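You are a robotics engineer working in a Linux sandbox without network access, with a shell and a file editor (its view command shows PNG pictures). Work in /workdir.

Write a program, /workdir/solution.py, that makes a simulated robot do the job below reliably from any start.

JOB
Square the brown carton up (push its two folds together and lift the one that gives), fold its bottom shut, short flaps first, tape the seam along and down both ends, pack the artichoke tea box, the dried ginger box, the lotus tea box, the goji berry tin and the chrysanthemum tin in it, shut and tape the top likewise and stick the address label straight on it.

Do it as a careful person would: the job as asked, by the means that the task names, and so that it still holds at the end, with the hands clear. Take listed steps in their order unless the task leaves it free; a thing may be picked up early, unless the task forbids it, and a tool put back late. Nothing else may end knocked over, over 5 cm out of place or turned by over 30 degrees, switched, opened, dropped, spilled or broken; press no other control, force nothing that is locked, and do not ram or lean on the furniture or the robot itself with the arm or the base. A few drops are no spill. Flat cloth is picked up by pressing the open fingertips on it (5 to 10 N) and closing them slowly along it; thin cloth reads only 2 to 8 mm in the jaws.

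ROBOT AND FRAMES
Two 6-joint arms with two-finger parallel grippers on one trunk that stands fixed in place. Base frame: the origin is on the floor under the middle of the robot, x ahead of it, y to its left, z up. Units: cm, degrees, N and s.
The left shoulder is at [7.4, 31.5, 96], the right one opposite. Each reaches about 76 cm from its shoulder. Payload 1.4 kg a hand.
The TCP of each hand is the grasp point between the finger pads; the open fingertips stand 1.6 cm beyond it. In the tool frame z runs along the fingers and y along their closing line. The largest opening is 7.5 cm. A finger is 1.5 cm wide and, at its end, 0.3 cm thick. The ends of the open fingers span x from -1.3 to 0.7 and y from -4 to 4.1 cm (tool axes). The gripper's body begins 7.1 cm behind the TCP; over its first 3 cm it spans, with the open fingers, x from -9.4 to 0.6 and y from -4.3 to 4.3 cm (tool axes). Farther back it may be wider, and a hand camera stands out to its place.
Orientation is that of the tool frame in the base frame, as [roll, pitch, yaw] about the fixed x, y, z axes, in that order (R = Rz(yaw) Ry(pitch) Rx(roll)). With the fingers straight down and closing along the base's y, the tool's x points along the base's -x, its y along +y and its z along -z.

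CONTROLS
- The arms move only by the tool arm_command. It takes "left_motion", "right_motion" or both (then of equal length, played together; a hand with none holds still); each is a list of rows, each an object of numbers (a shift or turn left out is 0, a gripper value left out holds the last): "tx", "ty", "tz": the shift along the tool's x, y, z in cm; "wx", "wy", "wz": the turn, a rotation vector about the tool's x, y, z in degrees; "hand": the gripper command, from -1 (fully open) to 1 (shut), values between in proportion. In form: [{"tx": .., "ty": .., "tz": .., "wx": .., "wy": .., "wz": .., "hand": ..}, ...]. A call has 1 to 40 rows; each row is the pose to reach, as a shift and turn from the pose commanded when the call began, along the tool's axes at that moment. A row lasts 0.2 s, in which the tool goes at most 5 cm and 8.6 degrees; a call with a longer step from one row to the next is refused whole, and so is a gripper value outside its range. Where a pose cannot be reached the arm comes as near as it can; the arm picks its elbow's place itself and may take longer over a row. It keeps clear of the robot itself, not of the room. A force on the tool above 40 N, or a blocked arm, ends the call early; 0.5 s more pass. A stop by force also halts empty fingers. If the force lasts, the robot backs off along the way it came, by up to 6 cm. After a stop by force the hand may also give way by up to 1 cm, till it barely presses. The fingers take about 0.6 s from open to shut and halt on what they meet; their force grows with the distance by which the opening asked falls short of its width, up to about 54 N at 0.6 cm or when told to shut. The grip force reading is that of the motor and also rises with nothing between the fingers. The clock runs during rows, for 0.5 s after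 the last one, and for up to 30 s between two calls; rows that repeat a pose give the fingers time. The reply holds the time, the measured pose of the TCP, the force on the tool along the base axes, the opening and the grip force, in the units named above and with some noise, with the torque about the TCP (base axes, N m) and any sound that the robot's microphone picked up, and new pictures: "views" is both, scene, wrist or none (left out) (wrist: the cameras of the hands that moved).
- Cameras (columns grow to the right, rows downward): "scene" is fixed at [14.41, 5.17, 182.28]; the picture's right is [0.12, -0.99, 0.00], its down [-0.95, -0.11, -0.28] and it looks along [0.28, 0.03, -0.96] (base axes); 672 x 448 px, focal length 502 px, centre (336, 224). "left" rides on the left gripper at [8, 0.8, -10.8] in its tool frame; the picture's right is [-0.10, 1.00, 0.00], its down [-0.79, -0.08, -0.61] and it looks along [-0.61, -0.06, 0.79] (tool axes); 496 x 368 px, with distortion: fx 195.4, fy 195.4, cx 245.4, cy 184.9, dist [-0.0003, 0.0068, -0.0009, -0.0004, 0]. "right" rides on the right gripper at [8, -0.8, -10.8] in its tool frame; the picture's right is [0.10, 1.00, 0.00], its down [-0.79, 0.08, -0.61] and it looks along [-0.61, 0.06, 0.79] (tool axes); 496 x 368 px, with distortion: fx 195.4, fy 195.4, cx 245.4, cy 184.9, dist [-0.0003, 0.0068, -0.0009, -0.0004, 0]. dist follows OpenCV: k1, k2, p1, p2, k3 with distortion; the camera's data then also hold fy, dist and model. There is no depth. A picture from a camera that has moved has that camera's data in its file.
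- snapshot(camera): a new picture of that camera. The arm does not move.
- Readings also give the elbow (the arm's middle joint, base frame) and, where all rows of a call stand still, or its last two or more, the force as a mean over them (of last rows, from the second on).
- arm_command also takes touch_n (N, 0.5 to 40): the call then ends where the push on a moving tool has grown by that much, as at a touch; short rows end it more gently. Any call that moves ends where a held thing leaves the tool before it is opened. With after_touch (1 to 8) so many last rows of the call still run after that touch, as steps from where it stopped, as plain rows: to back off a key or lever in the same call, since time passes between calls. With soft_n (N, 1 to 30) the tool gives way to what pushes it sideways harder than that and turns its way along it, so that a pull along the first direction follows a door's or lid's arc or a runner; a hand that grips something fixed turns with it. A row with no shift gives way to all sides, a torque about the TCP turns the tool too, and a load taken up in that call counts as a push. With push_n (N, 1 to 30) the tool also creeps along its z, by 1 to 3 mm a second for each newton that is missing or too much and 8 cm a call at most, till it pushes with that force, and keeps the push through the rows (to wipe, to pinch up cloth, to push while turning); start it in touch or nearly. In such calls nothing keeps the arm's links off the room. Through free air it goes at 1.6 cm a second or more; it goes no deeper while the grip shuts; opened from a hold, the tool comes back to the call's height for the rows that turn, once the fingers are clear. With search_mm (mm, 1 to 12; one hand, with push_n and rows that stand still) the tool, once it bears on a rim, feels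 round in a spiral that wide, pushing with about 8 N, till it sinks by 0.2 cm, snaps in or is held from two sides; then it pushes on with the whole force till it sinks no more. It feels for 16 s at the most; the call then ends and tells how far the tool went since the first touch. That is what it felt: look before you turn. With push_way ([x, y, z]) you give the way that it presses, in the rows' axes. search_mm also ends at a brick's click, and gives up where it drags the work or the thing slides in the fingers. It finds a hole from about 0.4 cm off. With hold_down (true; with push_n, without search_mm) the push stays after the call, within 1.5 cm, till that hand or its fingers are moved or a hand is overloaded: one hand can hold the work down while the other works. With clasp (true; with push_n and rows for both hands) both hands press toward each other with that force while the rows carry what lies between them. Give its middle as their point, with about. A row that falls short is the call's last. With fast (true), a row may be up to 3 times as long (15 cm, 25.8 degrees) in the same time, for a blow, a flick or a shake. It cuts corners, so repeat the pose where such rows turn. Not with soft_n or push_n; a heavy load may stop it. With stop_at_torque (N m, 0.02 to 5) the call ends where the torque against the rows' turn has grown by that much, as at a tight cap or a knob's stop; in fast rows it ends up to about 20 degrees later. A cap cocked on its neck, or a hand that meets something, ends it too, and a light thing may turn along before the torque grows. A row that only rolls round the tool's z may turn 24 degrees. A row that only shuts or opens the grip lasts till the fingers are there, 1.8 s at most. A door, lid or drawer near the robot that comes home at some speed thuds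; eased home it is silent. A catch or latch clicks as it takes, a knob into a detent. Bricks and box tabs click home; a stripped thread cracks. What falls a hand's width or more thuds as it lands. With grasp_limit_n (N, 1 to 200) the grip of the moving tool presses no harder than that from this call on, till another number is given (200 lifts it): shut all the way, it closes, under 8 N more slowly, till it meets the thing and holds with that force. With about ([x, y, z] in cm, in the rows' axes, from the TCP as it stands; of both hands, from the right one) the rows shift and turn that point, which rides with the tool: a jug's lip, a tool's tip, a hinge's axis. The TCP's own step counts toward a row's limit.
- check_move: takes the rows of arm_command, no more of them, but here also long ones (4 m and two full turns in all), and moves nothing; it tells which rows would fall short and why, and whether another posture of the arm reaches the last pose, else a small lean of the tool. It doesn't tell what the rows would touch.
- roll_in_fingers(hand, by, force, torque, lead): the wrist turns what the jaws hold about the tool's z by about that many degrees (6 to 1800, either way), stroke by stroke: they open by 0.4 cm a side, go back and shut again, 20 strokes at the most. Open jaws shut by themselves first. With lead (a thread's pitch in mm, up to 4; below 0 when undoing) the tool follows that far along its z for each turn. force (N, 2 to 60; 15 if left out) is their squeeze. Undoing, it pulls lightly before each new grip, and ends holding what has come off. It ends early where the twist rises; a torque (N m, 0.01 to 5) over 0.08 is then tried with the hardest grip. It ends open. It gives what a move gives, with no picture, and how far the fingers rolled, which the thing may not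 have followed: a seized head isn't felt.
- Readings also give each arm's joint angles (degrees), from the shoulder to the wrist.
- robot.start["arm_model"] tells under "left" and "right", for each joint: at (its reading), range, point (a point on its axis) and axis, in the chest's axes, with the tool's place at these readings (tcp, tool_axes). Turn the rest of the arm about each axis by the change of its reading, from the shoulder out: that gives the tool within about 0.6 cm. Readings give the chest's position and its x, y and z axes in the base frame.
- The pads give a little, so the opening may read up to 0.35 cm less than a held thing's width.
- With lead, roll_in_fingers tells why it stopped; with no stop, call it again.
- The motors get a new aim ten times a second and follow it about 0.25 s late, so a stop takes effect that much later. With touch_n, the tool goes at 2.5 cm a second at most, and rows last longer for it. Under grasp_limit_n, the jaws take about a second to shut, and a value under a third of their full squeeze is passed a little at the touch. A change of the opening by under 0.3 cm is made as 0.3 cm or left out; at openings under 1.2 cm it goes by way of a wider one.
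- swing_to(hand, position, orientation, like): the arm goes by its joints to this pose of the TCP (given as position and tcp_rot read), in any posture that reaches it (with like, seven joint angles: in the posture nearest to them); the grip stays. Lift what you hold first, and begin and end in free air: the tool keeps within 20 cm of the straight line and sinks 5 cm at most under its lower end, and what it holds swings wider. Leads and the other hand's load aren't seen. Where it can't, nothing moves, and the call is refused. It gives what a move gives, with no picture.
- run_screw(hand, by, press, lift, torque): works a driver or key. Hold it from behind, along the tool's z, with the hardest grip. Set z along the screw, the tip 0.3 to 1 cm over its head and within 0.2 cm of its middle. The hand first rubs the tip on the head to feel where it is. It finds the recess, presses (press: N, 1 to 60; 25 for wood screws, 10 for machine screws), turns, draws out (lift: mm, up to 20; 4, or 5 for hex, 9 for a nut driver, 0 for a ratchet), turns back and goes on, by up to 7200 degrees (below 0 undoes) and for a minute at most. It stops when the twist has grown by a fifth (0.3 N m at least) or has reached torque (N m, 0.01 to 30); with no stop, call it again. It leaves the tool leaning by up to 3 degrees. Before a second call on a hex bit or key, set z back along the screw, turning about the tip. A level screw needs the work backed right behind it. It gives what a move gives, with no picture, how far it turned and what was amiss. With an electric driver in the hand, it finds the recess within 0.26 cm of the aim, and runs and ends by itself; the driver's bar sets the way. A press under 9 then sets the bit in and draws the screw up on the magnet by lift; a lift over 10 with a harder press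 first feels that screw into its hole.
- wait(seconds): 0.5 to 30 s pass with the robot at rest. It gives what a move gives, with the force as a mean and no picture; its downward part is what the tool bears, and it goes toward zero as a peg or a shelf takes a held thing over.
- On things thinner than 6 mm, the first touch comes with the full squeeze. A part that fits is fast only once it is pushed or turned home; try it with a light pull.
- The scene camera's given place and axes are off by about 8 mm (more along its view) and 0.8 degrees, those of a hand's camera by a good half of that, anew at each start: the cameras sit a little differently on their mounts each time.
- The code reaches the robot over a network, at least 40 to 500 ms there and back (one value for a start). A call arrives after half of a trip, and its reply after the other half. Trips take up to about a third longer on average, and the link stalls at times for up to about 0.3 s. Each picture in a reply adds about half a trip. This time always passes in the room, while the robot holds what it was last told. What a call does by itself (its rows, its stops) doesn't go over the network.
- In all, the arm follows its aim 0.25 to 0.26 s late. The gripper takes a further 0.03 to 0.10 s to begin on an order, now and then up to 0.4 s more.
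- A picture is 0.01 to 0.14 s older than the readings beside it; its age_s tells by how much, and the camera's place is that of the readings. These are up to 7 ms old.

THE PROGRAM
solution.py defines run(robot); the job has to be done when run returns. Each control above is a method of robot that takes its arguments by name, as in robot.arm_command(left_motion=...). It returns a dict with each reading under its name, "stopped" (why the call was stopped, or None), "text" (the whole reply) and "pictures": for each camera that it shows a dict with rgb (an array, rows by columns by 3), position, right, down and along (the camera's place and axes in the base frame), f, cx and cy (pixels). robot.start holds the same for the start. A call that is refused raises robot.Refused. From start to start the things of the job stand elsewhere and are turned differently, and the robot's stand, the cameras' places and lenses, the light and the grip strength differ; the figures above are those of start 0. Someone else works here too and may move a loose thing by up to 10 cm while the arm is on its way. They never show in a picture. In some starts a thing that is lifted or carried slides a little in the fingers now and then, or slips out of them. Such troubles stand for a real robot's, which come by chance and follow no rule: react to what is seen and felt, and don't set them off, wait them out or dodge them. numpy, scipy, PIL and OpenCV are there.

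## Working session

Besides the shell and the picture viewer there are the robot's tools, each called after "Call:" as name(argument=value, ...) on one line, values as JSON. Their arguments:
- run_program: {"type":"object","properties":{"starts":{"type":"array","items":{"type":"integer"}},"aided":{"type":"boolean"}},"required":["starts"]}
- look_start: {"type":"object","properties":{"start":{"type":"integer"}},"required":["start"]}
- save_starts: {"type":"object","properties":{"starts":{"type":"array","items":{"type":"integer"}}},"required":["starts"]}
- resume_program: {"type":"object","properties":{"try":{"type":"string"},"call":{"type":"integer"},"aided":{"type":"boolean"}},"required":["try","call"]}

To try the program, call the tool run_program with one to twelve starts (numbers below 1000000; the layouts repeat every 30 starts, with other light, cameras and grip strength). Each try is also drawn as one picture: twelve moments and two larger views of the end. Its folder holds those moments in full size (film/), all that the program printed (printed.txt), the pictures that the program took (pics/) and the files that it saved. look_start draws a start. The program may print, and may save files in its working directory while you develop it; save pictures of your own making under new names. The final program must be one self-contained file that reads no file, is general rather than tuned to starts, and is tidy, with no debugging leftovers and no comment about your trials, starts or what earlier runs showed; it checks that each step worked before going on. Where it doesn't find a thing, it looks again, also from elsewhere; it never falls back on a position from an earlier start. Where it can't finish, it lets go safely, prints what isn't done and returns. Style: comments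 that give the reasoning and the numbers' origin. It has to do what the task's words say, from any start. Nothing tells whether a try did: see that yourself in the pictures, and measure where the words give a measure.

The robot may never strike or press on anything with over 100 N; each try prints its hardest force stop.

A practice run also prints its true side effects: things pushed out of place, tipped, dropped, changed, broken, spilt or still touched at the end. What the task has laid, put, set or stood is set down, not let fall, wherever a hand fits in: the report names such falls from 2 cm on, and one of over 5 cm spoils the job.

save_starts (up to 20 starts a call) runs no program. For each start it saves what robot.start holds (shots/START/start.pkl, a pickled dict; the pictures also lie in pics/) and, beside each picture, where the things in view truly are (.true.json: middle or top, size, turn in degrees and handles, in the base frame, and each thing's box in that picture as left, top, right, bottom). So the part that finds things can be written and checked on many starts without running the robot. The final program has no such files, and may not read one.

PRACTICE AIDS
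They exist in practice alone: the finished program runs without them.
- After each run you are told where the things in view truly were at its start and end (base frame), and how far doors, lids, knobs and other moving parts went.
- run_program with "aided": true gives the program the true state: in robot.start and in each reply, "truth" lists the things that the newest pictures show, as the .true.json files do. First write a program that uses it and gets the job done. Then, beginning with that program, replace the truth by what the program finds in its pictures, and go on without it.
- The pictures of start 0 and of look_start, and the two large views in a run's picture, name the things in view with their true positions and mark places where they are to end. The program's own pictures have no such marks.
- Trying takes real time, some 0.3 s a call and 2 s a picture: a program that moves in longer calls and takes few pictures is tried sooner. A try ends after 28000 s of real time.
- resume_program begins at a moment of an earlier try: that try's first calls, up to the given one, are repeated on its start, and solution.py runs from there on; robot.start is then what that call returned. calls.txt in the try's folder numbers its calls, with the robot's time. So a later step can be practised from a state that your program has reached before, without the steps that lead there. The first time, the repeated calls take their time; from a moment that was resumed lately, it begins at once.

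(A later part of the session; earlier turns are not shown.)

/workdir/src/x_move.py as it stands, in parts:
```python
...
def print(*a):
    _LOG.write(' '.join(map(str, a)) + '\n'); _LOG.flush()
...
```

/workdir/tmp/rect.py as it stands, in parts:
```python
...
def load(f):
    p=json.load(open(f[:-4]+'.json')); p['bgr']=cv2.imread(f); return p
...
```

```bash
cd /workdir; cat exp/e5.py; cat lg.sh; cat tmp/mo.py tmp/rect.py; ls runs/007_start27/pics; ./lg.sh runs/007_start27 200
```

```text
def camlook(h, pos, target, down):
    "tool pose that puts the hand camera at pos, looking at target"
    sg = 1 if h == 'left' else -1
    Rc = np.column_stack([unit([-0.10 * sg, 1, 0]), unit([-0.79, -0.08 * sg, -0.61]), unit([-0.61, -0.06 * sg, 0.79])])
    u, _, vt = np.linalg.svd(Rc); Rc = u @ vt
    R = frame(np.array(target, float) - pos, y=down) @ Rc.T
    return np.array(pos, float) - R @ [8, 0.8 * sg, -10.8], R
def trys(x, h, p, R):
    try: x.swing(h, p, R); return True
    except x.robot.Refused as e: print('refused', str(e)[:200]); x.n += 1
def gun(x):
    t = x.T['red tape gun']; print('     G', t['centre'], t['yaw'], t['tilt'], t['handles'], [n for n in x.T if 'tape' in n])
def EA(x):
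    c = np.array(x.T['brown carton']['centre']); c[2] = 74
    RL = ori(0, 18, -30); RR = ori(0, 22, 45)
    A = c + [-1.5, 11.3, 0]; C = c + [-1.5, -26.3, 0]
    L = lambda P, f=0: x.load('left', (tips(P, RL), RL), [0, -f, 0])
    Rr = lambda P, f=0: x.load('right', (tips(P, RR), RR), [0, f, 0])
    x.swing('left', *L(A + [0, 1.2, 8])); x.swing('right', *Rr(C + [0, -1.2, 8]))
    x.go(left=L(A + [0, 1.2, 1.5]), right=Rr(C + [0, -1.2, 1.5]), grip=dict(left=1, right=1), hold=1)
    x.go(left=L(A + [0, 1.2, -2]), v=2.5, touch_n=5)
    x.go(right=Rr(C + [0, -1.2, -2]), v=2.5, touch_n=5); x.show('touch')
    A[2] = (x.meas('left')[0] + 1.6 * RL[:, 2])[2] + .1; C[2] = (x.meas('right')[0] + 1.6 * RR[:, 2])[2] + .5
    x.go(left=L(A + [0, 1.2, 0]), right=Rr(C + [0, -1.2, 0]), v=3)
    x.go(left=L(A, 2), right=Rr(C, 2), v=3)
    x.go(left=L(A, 6), right=Rr(C, 6), v=6)
    x.snap('left', 'right')
    for f in (10, 18, 22, 26, 30):
        x.go(left=L(A, f), right=Rr(C + [0, 0, 1.5], f), v=6); x.show('f%d' % f); x.carton()
        if x.T['back wall']['now'] < 172: break
    if x.T['back wall']['now'] > 172: return
    B = C + [0, 15.2, 0]
    arc = lambda th, r=15.2: r * np.array([0, -math.cos(math.radians(th)), math.sin(math.radians(th))])
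    for th in (35, 55, 70):
        x.go(left=L(A, 4), right=Rr(B + arc(th), 4), v=8); x.show('th%d' % th); x.carton()
    x.go(right=Rr(B + arc(30, 19)), v=8); x.show('rel'); x.carton()
    x.go(left=L(A + [0, -2, 14]), v=15); x.show('rel'); x.carton()
    c = np.array(x.T['brown carton']['centre']); c[2] = 74
    RP = ori(0, 62, 0); P = c + [-11.2, -6, 0.35]
    x.go(left=[L(A + [-14, 0, 16]), (tips(P + [-7, 0, 4], RP), RP), (tips(P + [0, 0, 1.2], RP), RP)], v=15); x.show('pin0'); x.carton()
    x.go(left=x.load('left', (tips(P, RP), RP), [0, 0, -10]), v=5); x.show('pin'); x.carton(); x.snap('scene', 'left')
    B = c + [0, -11, 0.35]
    for top in (90, 120, 145):
        W = []
        for th in range(40, top + 1, 10 if top != 145 else 15):
            R = ori(0, 22, min(45, 110 - th)); W.append((tips(B + arc(th + 2, 13.5) + arc(th - 90, 0.5), R), R))
        x.go(right=W, v=15); x.show('to%d' % top); x.carton()
        x.go(right=W[::-1] + [(W[0][0] + [0, -3, -1], W[0][1])], v=15); x.show('back'); x.carton()
    x.call('wait', seconds=3); x.carton(); x.snap('scene')
    print('MARK', x.n, {h: [x.cmd[h][0].tolist(), x.cmd[h][1].tolist()] for h in x.cmd})
def EB(x):
    R = ori(90, 0, 0); H = np.array([37.6, 32.6, 76.6])
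    x.swing('left', H + [0, 0, 10], R); x.snap('left')
    x.go(left=(H, R), v=10); x.show('at'); gun(x)
    x.grip('left', 1, 3); x.show('grip'); gun(x)
    x.go(left=(H + [0, 0, 12], R), v=10); x.show('lift'); gun(x); x.snap('scene')
    RP = ori(20, 30, 0); P = np.array([46, -20, 75.2])
    x.swing('right', tips(P + [0, 0, 3], RP), RP); x.go(right=x.load('right', (tips(P, RP), RP), [0, 0, -12]), grip=dict(right=1), v=5)
    def G(roller, phi):
        R = rotv([-phi, 0, 0]) @ ori(0, 90, 0)   # phi>0: handle leans toward +y
        return np.array(roller, float) - R @ [17.7, 0, 0] + R @ [0, -3.1, 0], R
    x.go(left=[(H + [2, -6, 22], ori(45, 45, 0)), G([47, -4, 82], 20)], v=15); x.show('over'); gun(x); x.snap('scene', 'right')
    x.go(left=G([47, -4, 72], 20), v=2.5, touch_n=5); x.show('touch'); gun(x)
    z = x.meas('left')[0][2] - G([0, 0, 0], 20)[0][2]; print('z', z)
    x.go(left=G([47, -4, z - 1.0], 20), v=5); x.show('press'); gun(x); x.snap('right')
    for y in (0, 4, 8):
        x.go(left=G([47, y, z - 1.0], 20), v=5); x.show('draw'); gun(x); x.carton()
    x.snap('scene', 'right')
    x.go(left=G([47, 11, z + 3], 20), v=5); x.show('up'); gun(x); x.snap('right')
    for phi in (-10, -35, -60):
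        x.go(left=G([47, 11 - phi / 15, z + 4 - phi / 30], phi), v=8); x.show('tip'); gun(x); x.snap('right')
    x.go(left=G([47, 16, z + 14], -40), v=8); x.show('away'); gun(x); x.snap('scene', 'right')
def EC(x):
    for h, s in (('left', 1), ('right', -1)):
        for pos, tg, dn in (([32, 8, 108], [52, 0, 74], [1, 0, 0]), ([25, 25, 100], [55, 5, 74], [1, 0, 0]), ([45, 25, 100], [48, 0, 74], [0, -1, 0]), ([30, -5, 92], [58, 0, 76], [1, 0, 0]), ([40, 12, 98], [52, 0, 74], [1, -.6, 0]), ([28, 15, 112], [50, 10, 74], [1, .7, 0])):
            m = np.array([1, s, 1])
            if trys(x, h, *camlook(h, pos * m, tg * m, dn * m)): x.show('cal', [h]); x.snap(h)
        trys(x, h, [28, 42 * s, 98], ori(0, 10, 0))
    x.snap('scene')
    T = np.array([42, -6, 96.])
    trys(x, 'left', *camlook('left', T + [-1, 22, 4], T + [3, 0, 9], [0, 0, 1]))
    trys(x, 'right', T, ori(0, 0, 0)); x.show('look'); x.snap('left')
    x.grip('right', 1, 3); x.snap('left')
    trys(x, 'right', T, ori(90, 0, 0)); x.show('look'); x.snap('left')
    x.grip('right', -1, 3); x.snap('left')
def ED(x):
    t = x.T['address label']; R = ori(t['yaw'] + 90, 90, 0, 90); d = R[:, 2]
    E = np.array(t['centre']) - 5.7 * d
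    lab = lambda: print('     L', x.T['address label'])
    x.grip('right', 0, 2)
    x.swing('right', E - 8 * d + [0, 0, 6], R); x.go(right=(E - 5 * d, R), v=10); x.show('pre'); x.snap('right')
    x.go(right=(E + 0.2 * d, R), v=5); x.show('at'); x.snap('right'); lab()
    x.grip('right', 1, 3); x.show('grip'); lab()
    for k in (2, 5, 10):
        x.go(right=(E - k * d + [0, 0, 0.3 * k], R), v=5); x.show('pull'); lab()
    x.snap('right', 'scene')
    R2 = ori(20, 65, 0, 90); P = np.array([42, -12, 78.])
    x.go(right=[(E - 10 * d + [0, 0, 9], R), (P + [0, 0, 10], R2)], v=10); x.show('carry'); lab(); x.snap('right')
    x.go(right=(P + [0, 0, 3], R2), v=5); x.show('down'); lab(); x.snap('right')
    x.go(right=(P + [0, 0, -1.2], R2), v=5); x.show('down'); lab(); x.snap('right')
    x.grip('right', 0.6, 3); x.show('open'); lab()
    x.go(right=(P + [-5, -2, 0], R2), v=5); x.show('back'); lab(); x.snap('right', 'scene')
def run(robot):
    x = X(robot)
    cam = robot.start['pictures']['scene']['position']
    V = int(np.argmin([np.linalg.norm(cam - p) for p in ([20, 2, 185], [21, 40, 178], [6, 42, 210], [23, 37, 177])]))
    [EB, EC, EA, ED][V](x)
#!/bin/bash
# compact log
awk '/^     [CGL]/{$1=""; printf " #%s", $0; next}{printf "\n%s",$0}' $1/log.txt | sed 's/ w0.00//g; s/ t[0-9.]* r[0-9]* / /; s/stopped in row/row/; s/  */ /g' | grep -v "stops so far" | cut -c1-${2:-220}; echo
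import cv2, numpy as np, sys, os
# usage: mo.py out cols scale files...
out,cols,sc=sys.argv[1],int(sys.argv[2]),float(sys.argv[3])
ims=[]
for f in sys.argv[4:]:
    im=cv2.imread(f); 
    ims.append((im,os.path.basename(f)[:-4]))
h=int(max(i.shape[0] for i,_ in ims)*sc); w=int(max(i.shape[1] for i,_ in ims)*sc)
rows=(len(ims)+cols-1)//cols
M=np.zeros((rows*h,cols*w,3),np.uint8)
for k,(im,n) in enumerate(ims):
    im=cv2.resize(im,None,fx=sc,fy=sc,interpolation=cv2.INTER_AREA if sc<1 else cv2.INTER_CUBIC)[:h,:w]
    cv2.putText(im,n,(3,13),0,0.45,(0,255,255),1,cv2.LINE_AA)
    M[k//cols*h:k//cols*h+im.shape[0],k%cols*w:k%cols*w+im.shape[1]]=im
cv2.imwrite(out,M)
import sys; sys.path.insert(0,'/workdir/src')
from x_base import *
def load(f):
    p=json.load(open(f[:-4]+'.json')); p['bgr']=cv2.imread(f); return p
def rect(p,z,x0,x1,y0,y1,s):
    X,Y=np.meshgrid(np.arange(x1,x0,-1/s),np.arange(y1,y0,-1/s),indexing='ij')
    P=np.stack([X,Y,np.full_like(X,z)],-1)-p['position']
    d=P@np.array(p['along']); u=P@np.array(p['right'])/d*p['f']+p['cx']; v=P@np.array(p['down'])/d*p['f']+p['cy']
    return cv2.remap(p['bgr'],u.astype('f4')-.5,v.astype('f4')-.5,cv2.INTER_CUBIC)
def grid(im,x1,y1,s,step=2):
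    im=im.copy()
    for x in range(int(x1),int(x1-im.shape[0]/s),-1):
        if x%step==0: r=int((x1-x)*s); im[r,::3]=(255,255,0); cv2.putText(im,str(x),(0,r),0,.35,(0,255,255))
    for y in range(int(y1),int(y1-im.shape[1]/s),-1):
        if y%step==0: c=int((y1-y)*s); im[::3,c]=(255,255,0); cv2.putText(im,str(y),(c,10),0,.35,(0,255,255))
    return im
if __name__=='__main__':
    a=grid(rect(load('/workdir/shots/12/pics/000_scene.png'),79.7,31,48,11,47,30),48,47,30)
    b=grid(rect(load('/workdir/runs/003_start0/pics/002_left.png'),79.7,31,48,16,52,30),48,47,30)
    cv2.imwrite('/workdir/tmp/a.png',np.vstack([a,b]))
000_left.json
000_left.png
000_right.json
000_right.png
000_scene.json
000_scene.png
002_left.json
002_left.png
004_left.json
004_left.png
006_left.json
006_left.png
011_left.json
011_left.png
014_right.json
014_right.png
017_right.json
017_right.png
019_right.json
019_right.png
021_right.json
021_right.png
025_right.json
025_right.png
027_scene.json
027_scene.png
030_left.json
030_left.png
032_left.json
032_left.png
034_left.json
034_left.png
037_left.json
037_left.png

1 cal |l [38.5 5. 96.6] e[-0. -0.3 0.1] a0.9 F[-7 4 -2] w7.49
3 cal |l [34.1 18.9 91.9] e[ 0.2 0.1 -0.1] a0.6 F[3 1 0] w7.49
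5 cal |l [46.1 15.9 90.2] e[-0.1 -0. 0. ] a0.4 F[-7 3 -2] w7.49
refused it found no way there; nothing moved
refused it found no way there; nothing moved
9 cal |l [ 34.7 13.2 100.2] e[ 0.2 -0.1 -0.1] a0.2 F[3 0 0] w7.49
12 cal |r [38.5 -5.2 96.5] e[0.1 0.1 0. ] a0.7 F[-3 -1 -1] w7.49
14 cal |r [ 33.9 -18.8 92. ] e[ 0. 0. -0.] a0.4 F[4 0 0] w7.49
16 cal |r [ 46.1 -15.8 90.3] e[-0.1 0.1 0.1] a0.4 F[-1 -1 -2] w7.49
18 cal |r [41.5 3. 85.4] e[0. 0.1 0.2] a0.5 F[-5 -8 -1] w7.49
refused it found no way there; nothing moved
21 cal |r [ 34.5 -13.2 100.3] e[-0.1 0.1 -0. ] a0.6 F[2 1 2] w7.49
refused it found no way there; nothing moved
26 look |l [ 43.2 3. 102.8] e[-0.2 -0.1 0.1] a0.2 F[-3 2 -2] w7.49 |r [ 28.1 -42. 98. ] e[ 0.1 -0. -0. ] a0.2 F[1 0 1] w7.49
refused it found no way there; nothing moved
30 look |l [ 43.1 3. 102.8] e[-0.2 -0.1 0.1] a0.2 F[-1 -1 -1] w7.49 |r [ 28.1 -42. 98. ] e[ 0.1 -0. -0. ] a0.1 F[0 0 0]
```

View /workdir/start0/pics/000_scene.png

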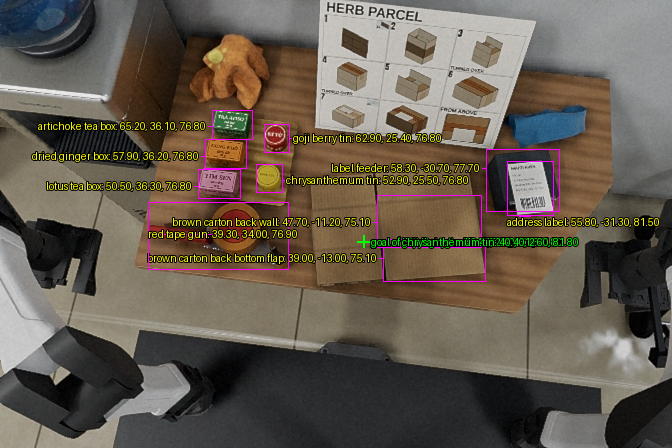

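```bash
cd /workdir; P=runs/007_start27/pics; python3 tmp/mo.py tmp/a.png 4 0.8 $P/002_left.png $P/004_left.png $P/006_left.png $P/011_left.png $P/014_right.png $P/017_right.png $P/019_right.png $P/021_right.png $P/025_right.png $P/030_left.png $P/034_left.png $P/027_scene.png; ./lg.sh runs/007_start29 260; ls runs/007_start29/pics; cat runs/007_start29/printed.txt | tail -20
```

```text
3 at |l [37.7 32.7 76.8] e[0.1 0.1 0.2] a0.2 F[1 0 4] w7.50 |r [ 29.1 -41.6 95.4] e[ 0. -0. 0.] a0.0 F[-1 0 1] w7.50 # [39.3, 29.0, 76.9] -90.0 0 [[37.6, 38.4, 76.9]] ['red tape gun']
4 grip |l [37.5 32.6 76.7] e[-0.1 -0. 0.1] a0.5 F[0 0 2] w2.19 |r [ 29.1 -41.6 95.4] e[ 0. -0. 0.] a0.0 F[0 0 0] w7.50 # [39.7, 29.0, 76.9] -88.0 1 [[37.6, 38.3, 77.0]] ['red tape gun']
 STOP row 5 (left hand): the held thing left the tool; the commanded pose is now the 
5 lift |l [37.4 33. 84.8] e[0. 0. 0.] a0.0 F[ 0 -1 -2] |r [ 29.1 -41.6 95.4] e[ 0. -0. 0.] a0.0 F[0 0 0] w7.50 # [38.9, 29.3, 76.9] -90.0 0 [[37.1, 38.7, 76.9]] ['red tape gun']
9 over |l [47. -0.5 99.7] e[-0.1 0.3 -0. ] a0.4 F[-3 4 0] |r [ 42.6 -21. 76.1] e[2.6 0.6 3.1] a5.8 F[-4 0 19] # [38.9, 29.3, 76.9] -90.0 0 [[37.1, 38.7, 76.9]] ['red tape gun']
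12 touch |l [46.9 -0.7 89.8] e[-0.1 0.1 0.1] a0.4 F[0 1 1] |r [ 42.6 -21. 76.1] e[2.6 0.7 3.1] a5.8 F[-4 -2 18] # [38.9, 29.3, 76.9] -90.0 0 [[37.1, 38.7, 76.9]] ['red tape gun']
z 72.12717816777985
13 press |l [46.9 -0.7 88.8] e[-0.1 0.1 0. ] a0.3 F[-1 0 1] |r [ 42.6 -21. 76.1] e[2.6 0.7 3.1] a5.8 F[-5 -1 18] # [38.9, 29.3, 76.9] -90.0 0 [[37.1, 38.7, 76.9]] ['red tape gun']
15 draw |l [47. 3.1 88.4] e[-0. -0.1 -0.4] a0.5 F[ 1 -2 -2] |r [ 42.6 -21. 76.1] e[2.6 0.7 3.1] a5.8 F[-3 -1 20] # [38.9, 29.3, 76.9] -90.0 0 [[37.1, 38.7, 76.9]] ['red tape gun'] # None rw=2 rbf=0 bw=178 bbf=0 lw=2 btf=0 ltf=0 lbf=0 ftf=0
16 draw |l [46.9 7.1 88.5] e[-0.1 -0. -0.3] a0.6 F[ 0 -1 -1] |r [ 42.6 -21. 76.1] e[2.6 0.7 3.1] a5.8 F[-3 -2 17] # [38.9, 29.3, 76.9] -90.0 0 [[37.1, 38.7, 76.9]] ['red tape gun'] # None rw=2 rbf=0 bw=178 bbf=0 lw=2 btf=0 ltf=0 lbf=0 ftf=0
 >> ['left hand out of reach, approached as far as the arm can: row 3 (row 3: joint 4 at its end (1 is at the shoulder); short by 1.1 cm and 0.0 degrees)']
17 draw |l [47. 8.8 88.7] e[-0. -2.3 -0.1] a0.6 F[ 2 0 -5] |r [ 42.6 -21. 76.1] e[2.6 0.7 3.1] a5.8 F[-4 -1 18] # [38.9, 29.3, 76.9] -90.0 0 [[37.1, 38.7, 76.9]] ['red tape gun'] # None rw=2 rbf=0 bw=178 bbf=0 lw=2 btf=0 ltf=0 lbf=0 ftf=0
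20 up |l [47.1 12. 92.9] e[ 0.1 -2.1 0. ] a0.4 F[ 1 -2 -5] |r [ 42.6 -21. 76.1] e[2.6 0.7 3.1] a5.8 F[-4 -1 19] # [38.9, 29.3, 76.9] -90.0 0 [[37.1, 38.7, 76.9]] ['red tape gun']
22 tip |l [47.1 3.6 93.7] e[ 0.1 -2. 0.4] a0.7 F[-1 2 1] |r [ 42.6 -21. 76.1] e[2.6 0.7 3.1] a5.8 F[-4 0 17] # [38.9, 29.3, 76.9] -90.0 0 [[37.1, 38.7, 76.9]] ['red tape gun']
24 tip |l [47.2 -1.4 90.3] e[ 0.2 -2. 0.3] a0.5 F[-2 3 2] |r [ 42.6 -21. 76.1] e[2.6 0.7 3.1] a5.8 F[-4 0 19] # [38.9, 29.3, 76.9] -90.0 0 [[37.1, 38.7, 76.9]] ['red tape gun']
26 tip |l [47.2 -3.8 84.6] e[ 0.2 -2. 0.3] a0.7 F[-2 3 3] |r [ 42.6 -21. 76.1] e[2.6 0.7 3.1] a5.8 F[-5 -2 19] # [38.9, 29.3, 76.9] -90.0 0 [[37.1, 38.7, 76.9]] ['red tape gun']
28 away |l [47.2 0. 97.6] e[ 0.2 -2.2 -0.1] a0.6 F[ 2 -2 -2] |r [ 42.6 -21. 76.1] e[2.6 0.7 3.1] a5.8 F[-4 -2 18] # [38.9, 29.3, 76.9] -90.0 0 [[37.1, 38.7, 76.9]] ['red tape gun']

000_left.json
000_left.png
000_right.json
000_right.png
000_scene.json
000_scene.png
002_left.json
002_left.png
007_scene.json
007_scene.png
012_scene.json
012_scene.png
013_right.json
013_right.png
017_right.json
017_right.png
021_scene.json
021_scene.png
022_right.json
022_right.png
024_right.json
024_right.png
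026_right.json
026_right.png
029_right.json
029_right.png
031_right.json
031_right.png
033_scene.json
033_scene.png
034_right.json
034_right.png
```

View /workdir/tmp/a.png

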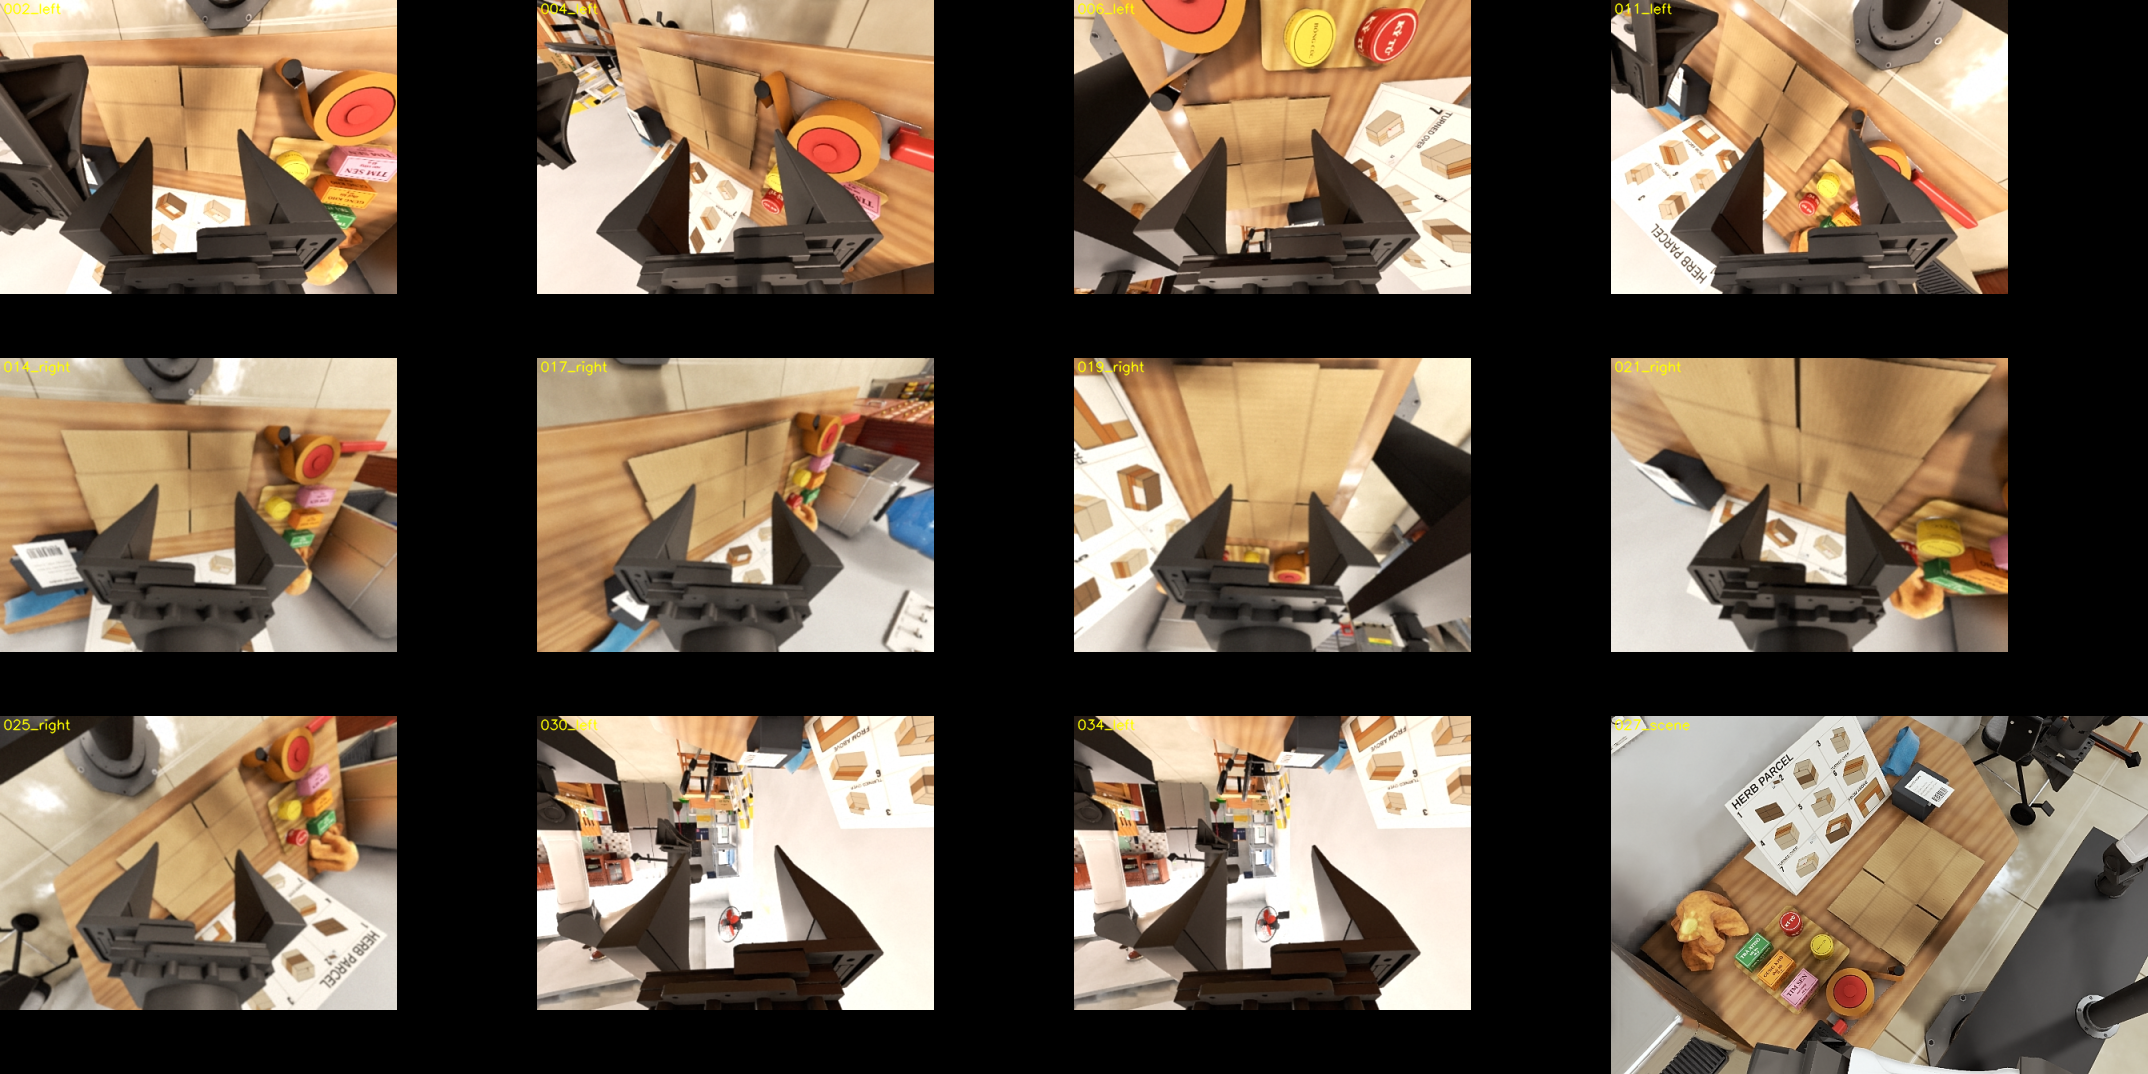

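```bash
cd /workdir; P=runs/007_start29/pics; python3 tmp/mo.py tmp/a.png 2 1.5 $P/002_left.png $P/007_scene.png $P/013_right.png $P/022_right.png; cat $P/002_left.json; cat runs/007_start29/calls.txt | head -12; python3 - <<'E'
import json
for l in open('/workdir/runs/007_start29/dat.jsonl'):
    d=json.loads(l)
    if d['tag'] in('at','grip','lift'):
        print(d['tag'],{k:v for k,v in d['r'].items() if k.startswith('left')}); print([t for t in d['r']['truth'] if 'gun' in t['name']])
E
```

```text
{"position": [37.01, 24.56, 97.31], "right": [-0.9948, 0.1022, 0.0079], "down": [0.0857, 0.7869, 0.6111], "along": [0.0562, 0.6086, -0.7915], "f": 195.4, "cx": 245.4, "cy": 184.9, "fy": 195.4, "dist": [-0.0003, 0.0068, -0.0009, -0.0004, 0], "model": "radial", "age_s": 0.028}1 1.6 s swing_to
2 1.6 s snapshot
3 3.3 s arm_command
4 5.0 s arm_command
5 6.4 s arm_command
6 6.5 s snapshot
7 7.8 s swing_to
8 10.2 s arm_command
9 14.6 s arm_command
10 14.7 s snapshot
11 14.9 s snapshot
12 19.6 s arm_command
at {'left_position': [37.67, 32.72, 76.81], 'left_tcp_rot': [-179.9, 0.2, -90.0], 'left_wrist_force': [0.7, -0.5, 3.5], 'left_ft_torque': [-0.02, 0.08, 0.03], 'left_width': 7.5, 'left_grip_force': 0.0, 'left_joint angles': [-12.6, 29.3, 0.0, 120.6, 30.0, 90.1, 77.4], 'left_elbow': [20.61, 33.31, 119.0], "left joints allow a turn about the tool's z of": [210.0, -40.0]}
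[{'name': 'red tape gun', 'centre': [39.3, 29.0, 76.9], 'size': [30.7, 12.5, 5.8], 'yaw': -90.0, 'tilt': 0, 'foot_top_z': [74.0, 79.8], 'handles': [[37.6, 38.4, 76.9]]}]
grip {'left_position': [37.49, 32.56, 76.74], 'left_tcp_rot': [179.8, -0.1, -90.4], 'left_wrist_force': [-0.3, 0.3, 1.9], 'left_mean force': [0.74, 0.38, 1.07], 'left_ft_torque': [0.01, -0.11, -0.07], 'left_width': 2.19, 'left_grip_force': 55.1, 'left_joint angles': [-12.4, 29.4, 0.0, 120.7, 30.1, 89.9, 77.1], 'left_elbow': [20.59, 33.2, 119.0], "left joints allow a turn about the tool's z of": [210.0, -40.0]}
[{'name': 'red tape gun', 'centre': [39.7, 29.0, 76.9], 'size': [30.7, 12.5, 5.8], 'yaw': -88.0, 'tilt': 1, 'foot_top_z': [73.9, 79.9], 'handles': [[37.6, 38.3, 77.0]]}]
lift {'left_position': [37.36, 32.95, 84.85], 'left_tcp_rot': [179.5, 1.0, -90.0], 'left_wrist_force': [-0.2, -1.2, -1.6], 'left_ft_torque': [0.06, -0.07, 0.02], 'left_width': 0.0, 'left_grip_force': 42.6, 'left_joint angles': [-12.6, 18.1, 0.0, 114.4, 47.7, 91.1, 77.4], 'left_elbow': [15.9, 32.2, 121.1], "left joints allow a turn about the tool's z of": [210.0, -40.0]}
[{'name': 'red tape gun', 'centre': [38.9, 29.3, 76.9], 'size': [30.7, 12.5, 5.8], 'yaw': -90.0, 'tilt': 0, 'foot_top_z': [74.0, 79.8], 'handles': [[37.1, 38.7, 76.9]]}]
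```

View /workdir/tmp/a.png

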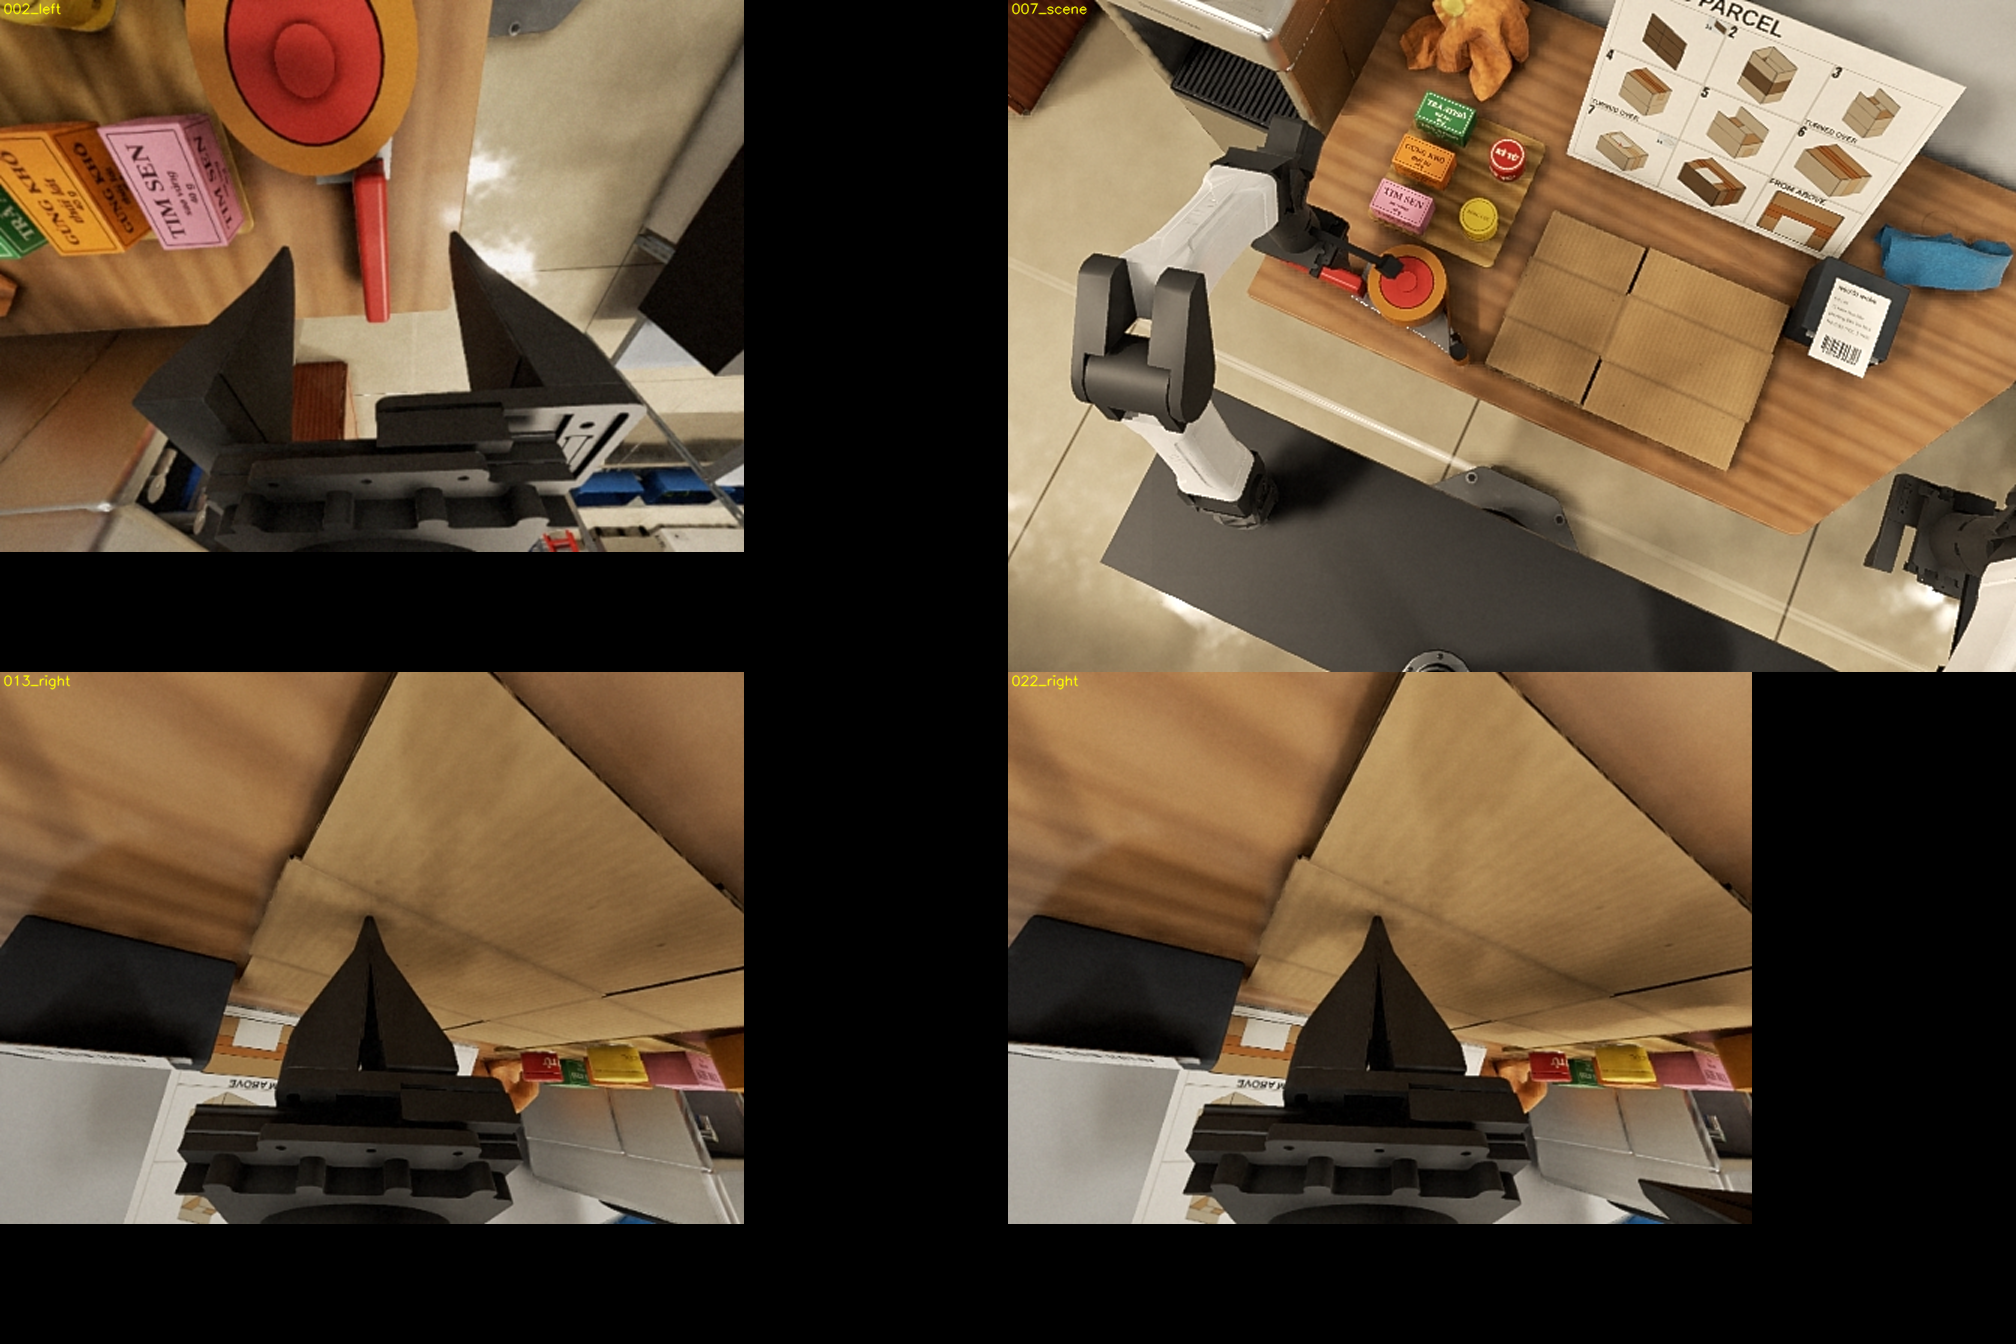

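```bash
cd /workdir; python3 - <<'E'
import json
T=json.load(open('shots/27/pics/000_scene.true.json'))
T=T if isinstance(T,list) else T.get('things',T)
for t in T: print({k:v for k,v in t.items() if k!='box'})
E
for f in 002_left 014_right 027_scene; do cat runs/007_start27/pics/$f.json; echo; done
```

```text
{'name': 'brown carton', 'centre': [46.8, 1.0, 74.2], 'size': [22.0, 10.1, 0.4], 'yaw': -90.0, 'tilt': 0, 'foot_top_z': [74.0, 74.3]}
{'name': 'artichoke tea box', 'centre': [65.0, 31.5, 76.8], 'size': [7.8, 4.6, 4.0], 'yaw': -90.0, 'tilt': 0, 'foot_top_z': [74.8, 78.8]}
{'name': 'brown carton inside', 'top': [42.3, 1.0, 81.8], 'size': [20.8, 13.8], 'yaw': -90.0}
{'name': 'dried ginger box', 'centre': [57.6, 31.5, 76.8], 'size': [7.8, 4.6, 4.0], 'yaw': -90.0, 'tilt': 0, 'foot_top_z': [74.8, 78.8]}
{'name': 'lotus tea box', 'centre': [50.2, 31.5, 76.8], 'size': [7.8, 4.6, 4.0], 'yaw': -90.0, 'tilt': 0, 'foot_top_z': [74.8, 78.8]}
{'name': 'goji berry tin', 'centre': [62.8, 20.7, 76.8], 'size': [5.3, 5.3, 4.0], 'yaw': -90.0, 'tilt': 0, 'foot_top_z': [74.8, 78.8]}
{'name': 'chrysanthemum tin', 'centre': [52.8, 20.7, 76.8], 'size': [5.3, 5.3, 4.0], 'yaw': -90.0, 'tilt': 0, 'foot_top_z': [74.8, 78.8]}
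{'name': 'address label', 'centre': [57.7, -31.5, 81.5], 'size': [7.6, 11.4, 0.0], 'yaw': -90.0, 'tilt': 0, 'foot_top_z': [81.4, 81.6]}
{'name': 'brown carton back bottom flap', 'centre': [37.9, -14.0, 75.1], 'handles': [[34.9, -17.6, 75.1]], 'moves': 'turns', 'axis': [0.0, -1.0, 0.0], 'pivot': [41.7, -14.0, 75.1], 'now': 0.0, 'shut_open': [90.0, 0.0]}
{'name': 'brown carton front bottom flap', 'centre': [37.9, 1.0, 74.2], 'handles': [[34.9, 4.6, 74.2]], 'moves': 'turns', 'axis': [0.0, 1.0, 0.0], 'pivot': [41.7, 1.0, 74.2], 'now': 0.0, 'shut_open': [90.0, 0.0]}
{'name': 'brown carton back wall', 'centre': [46.8, -14.0, 75.1], 'moves': 'turns', 'axis': [-1.0, 0.0, 0.0], 'pivot': [46.8, -25.0, 74.9], 'now': 178.0, 'shut_open': [90.0, 0.0]}
{'name': 'brown carton left bottom flap', 'centre': [38.3, 4.5, 74.8], 'handles': [[35.3, 2.1, 74.9]], 'moves': 'turns', 'axis': [0.0, -1.0, 0.03], 'pivot': [42.1, 4.5, 74.8], 'now': 0.0, 'shut_open': [90.0, 0.0]}
{'name': 'brown carton left wall', 'centre': [46.8, 4.5, 74.8], 'moves': 'turns', 'axis': [-1.0, 0.0, 0.0], 'pivot': [46.8, -3.0, 74.9], 'now': 2.0, 'shut_open': [90.0, 0.0]}
{'name': 'brown carton back top flap', 'centre': [55.7, -14.0, 75.1], 'handles': [[58.7, -14.0, 75.1]], 'moves': 'turns', 'axis': [0.0, 1.0, 0.0], 'pivot': [51.9, -14.0, 75.1], 'now': 0.0, 'shut_open': [90.0, 0.0]}
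{'name': 'brown carton front top flap', 'centre': [55.7, 1.0, 74.2], 'handles': [[58.7, 1.0, 74.2]], 'moves': 'turns', 'axis': [0.0, -1.0, 0.0], 'pivot': [51.9, 1.0, 74.2], 'now': 0.0, 'shut_open': [90.0, 0.0]}
{'name': 'brown carton left top flap', 'centre': [55.3, 4.5, 74.8], 'handles': [[58.3, 4.5, 74.8]], 'moves': 'turns', 'axis': [0.0, 1.0, -0.03], 'pivot': [51.5, 4.5, 74.8], 'now': 0.0, 'shut_open': [90.0, 0.0]}
{"position": [31.89, 7.99, 108.02], "right": [0.0093, 0.9708, -0.2399], "down": [0.8623, 0.1137, 0.4934], "along": [0.5063, -0.2115, -0.8361], "f": 195.4, "cx": 245.4, "cy": 184.9, "fy": 195.4, "dist": [-0.0003, 0.0068, -0.0009, -0.0004, 0], "model": "radial", "age_s": 0.044}
{"position": [31.98, -7.94, 107.86], "right": [-0.0019, 0.9727, 0.2319], "down": [0.8608, -0.1163, 0.4954], "along": [0.5088, 0.2006, -0.8371], "f": 195.4, "cx": 245.4, "cy": 184.9, "fy": 195.4, "dist": [-0.0003, 0.0068, -0.0009, -0.0004, 0], "model": "radial", "age_s": 0.034}
{"position": [20.65, 40.49, 177.71], "right": [-0.7991, -0.6012, 0.0], "down": [-0.541, 0.7191, -0.4362], "along": [0.2622, -0.3486, -0.8999], "f": 551.6, "cx": 336.0, "cy": 224.0, "age_s": 0.073}
```

```bash
cd /workdir; cat > tmp/ov.py <<'E'
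import sys; sys.path.insert(0,'/workdir/tmp'); from rect import *
def proj(p,P):
    P=np.asarray(P,float)-p['position']; d=P@np.array(p['along'])
    return np.stack([P@np.array(p['right'])/d*p['f']+p['cx'],P@np.array(p['down'])/d*p['f']+p['cy']],-1)
if __name__=='__main__':
    ims=[]
    for f in ['002_left','006_left','014_right','019_right']:
        p=load('/workdir/runs/007_start27/pics/%s.png'%f); im=cv2.resize(p['bgr'],None,fx=2,fy=2,interpolation=cv2.INTER_CUBIC)
        polys=[[(41.75,-25,75.25),(51.85,-25,75.25),(51.85,-3,75.25),(41.75,-3,75.25)],[(34.2,-25,75.25),(59.4,-25,75.25),(59.4,-3,75.25),(34.2,-3,75.25)],[(35,12,74.7),(58.6,12,74.7),(58.6,-3,75.2),(35,-3,75.2)]]
        for x in(65,57.6,50.2): polys.append([(x+a,31.5+b,78.8) for a,b in((2.3,3.9),(2.3,-3.9),(-2.3,-3.9),(-2.3,3.9))])
        for x in(62.8,52.8): polys.append([(x+2.65*math.cos(a),20.7+2.65*math.sin(a),78.8) for a in np.arange(0,6.3,.3)])
        for P in polys: cv2.polylines(im,[np.int32(proj(p,P)*2*16)],True,(255,0,0),1,cv2.LINE_AA,4)
        ims.append(im)
    cv2.imwrite('/workdir/tmp/a.png',np.vstack([np.hstack(ims[:2]),np.hstack(ims[2:])]))
E
python3 tmp/ov.py
```

```text
(no output)
```

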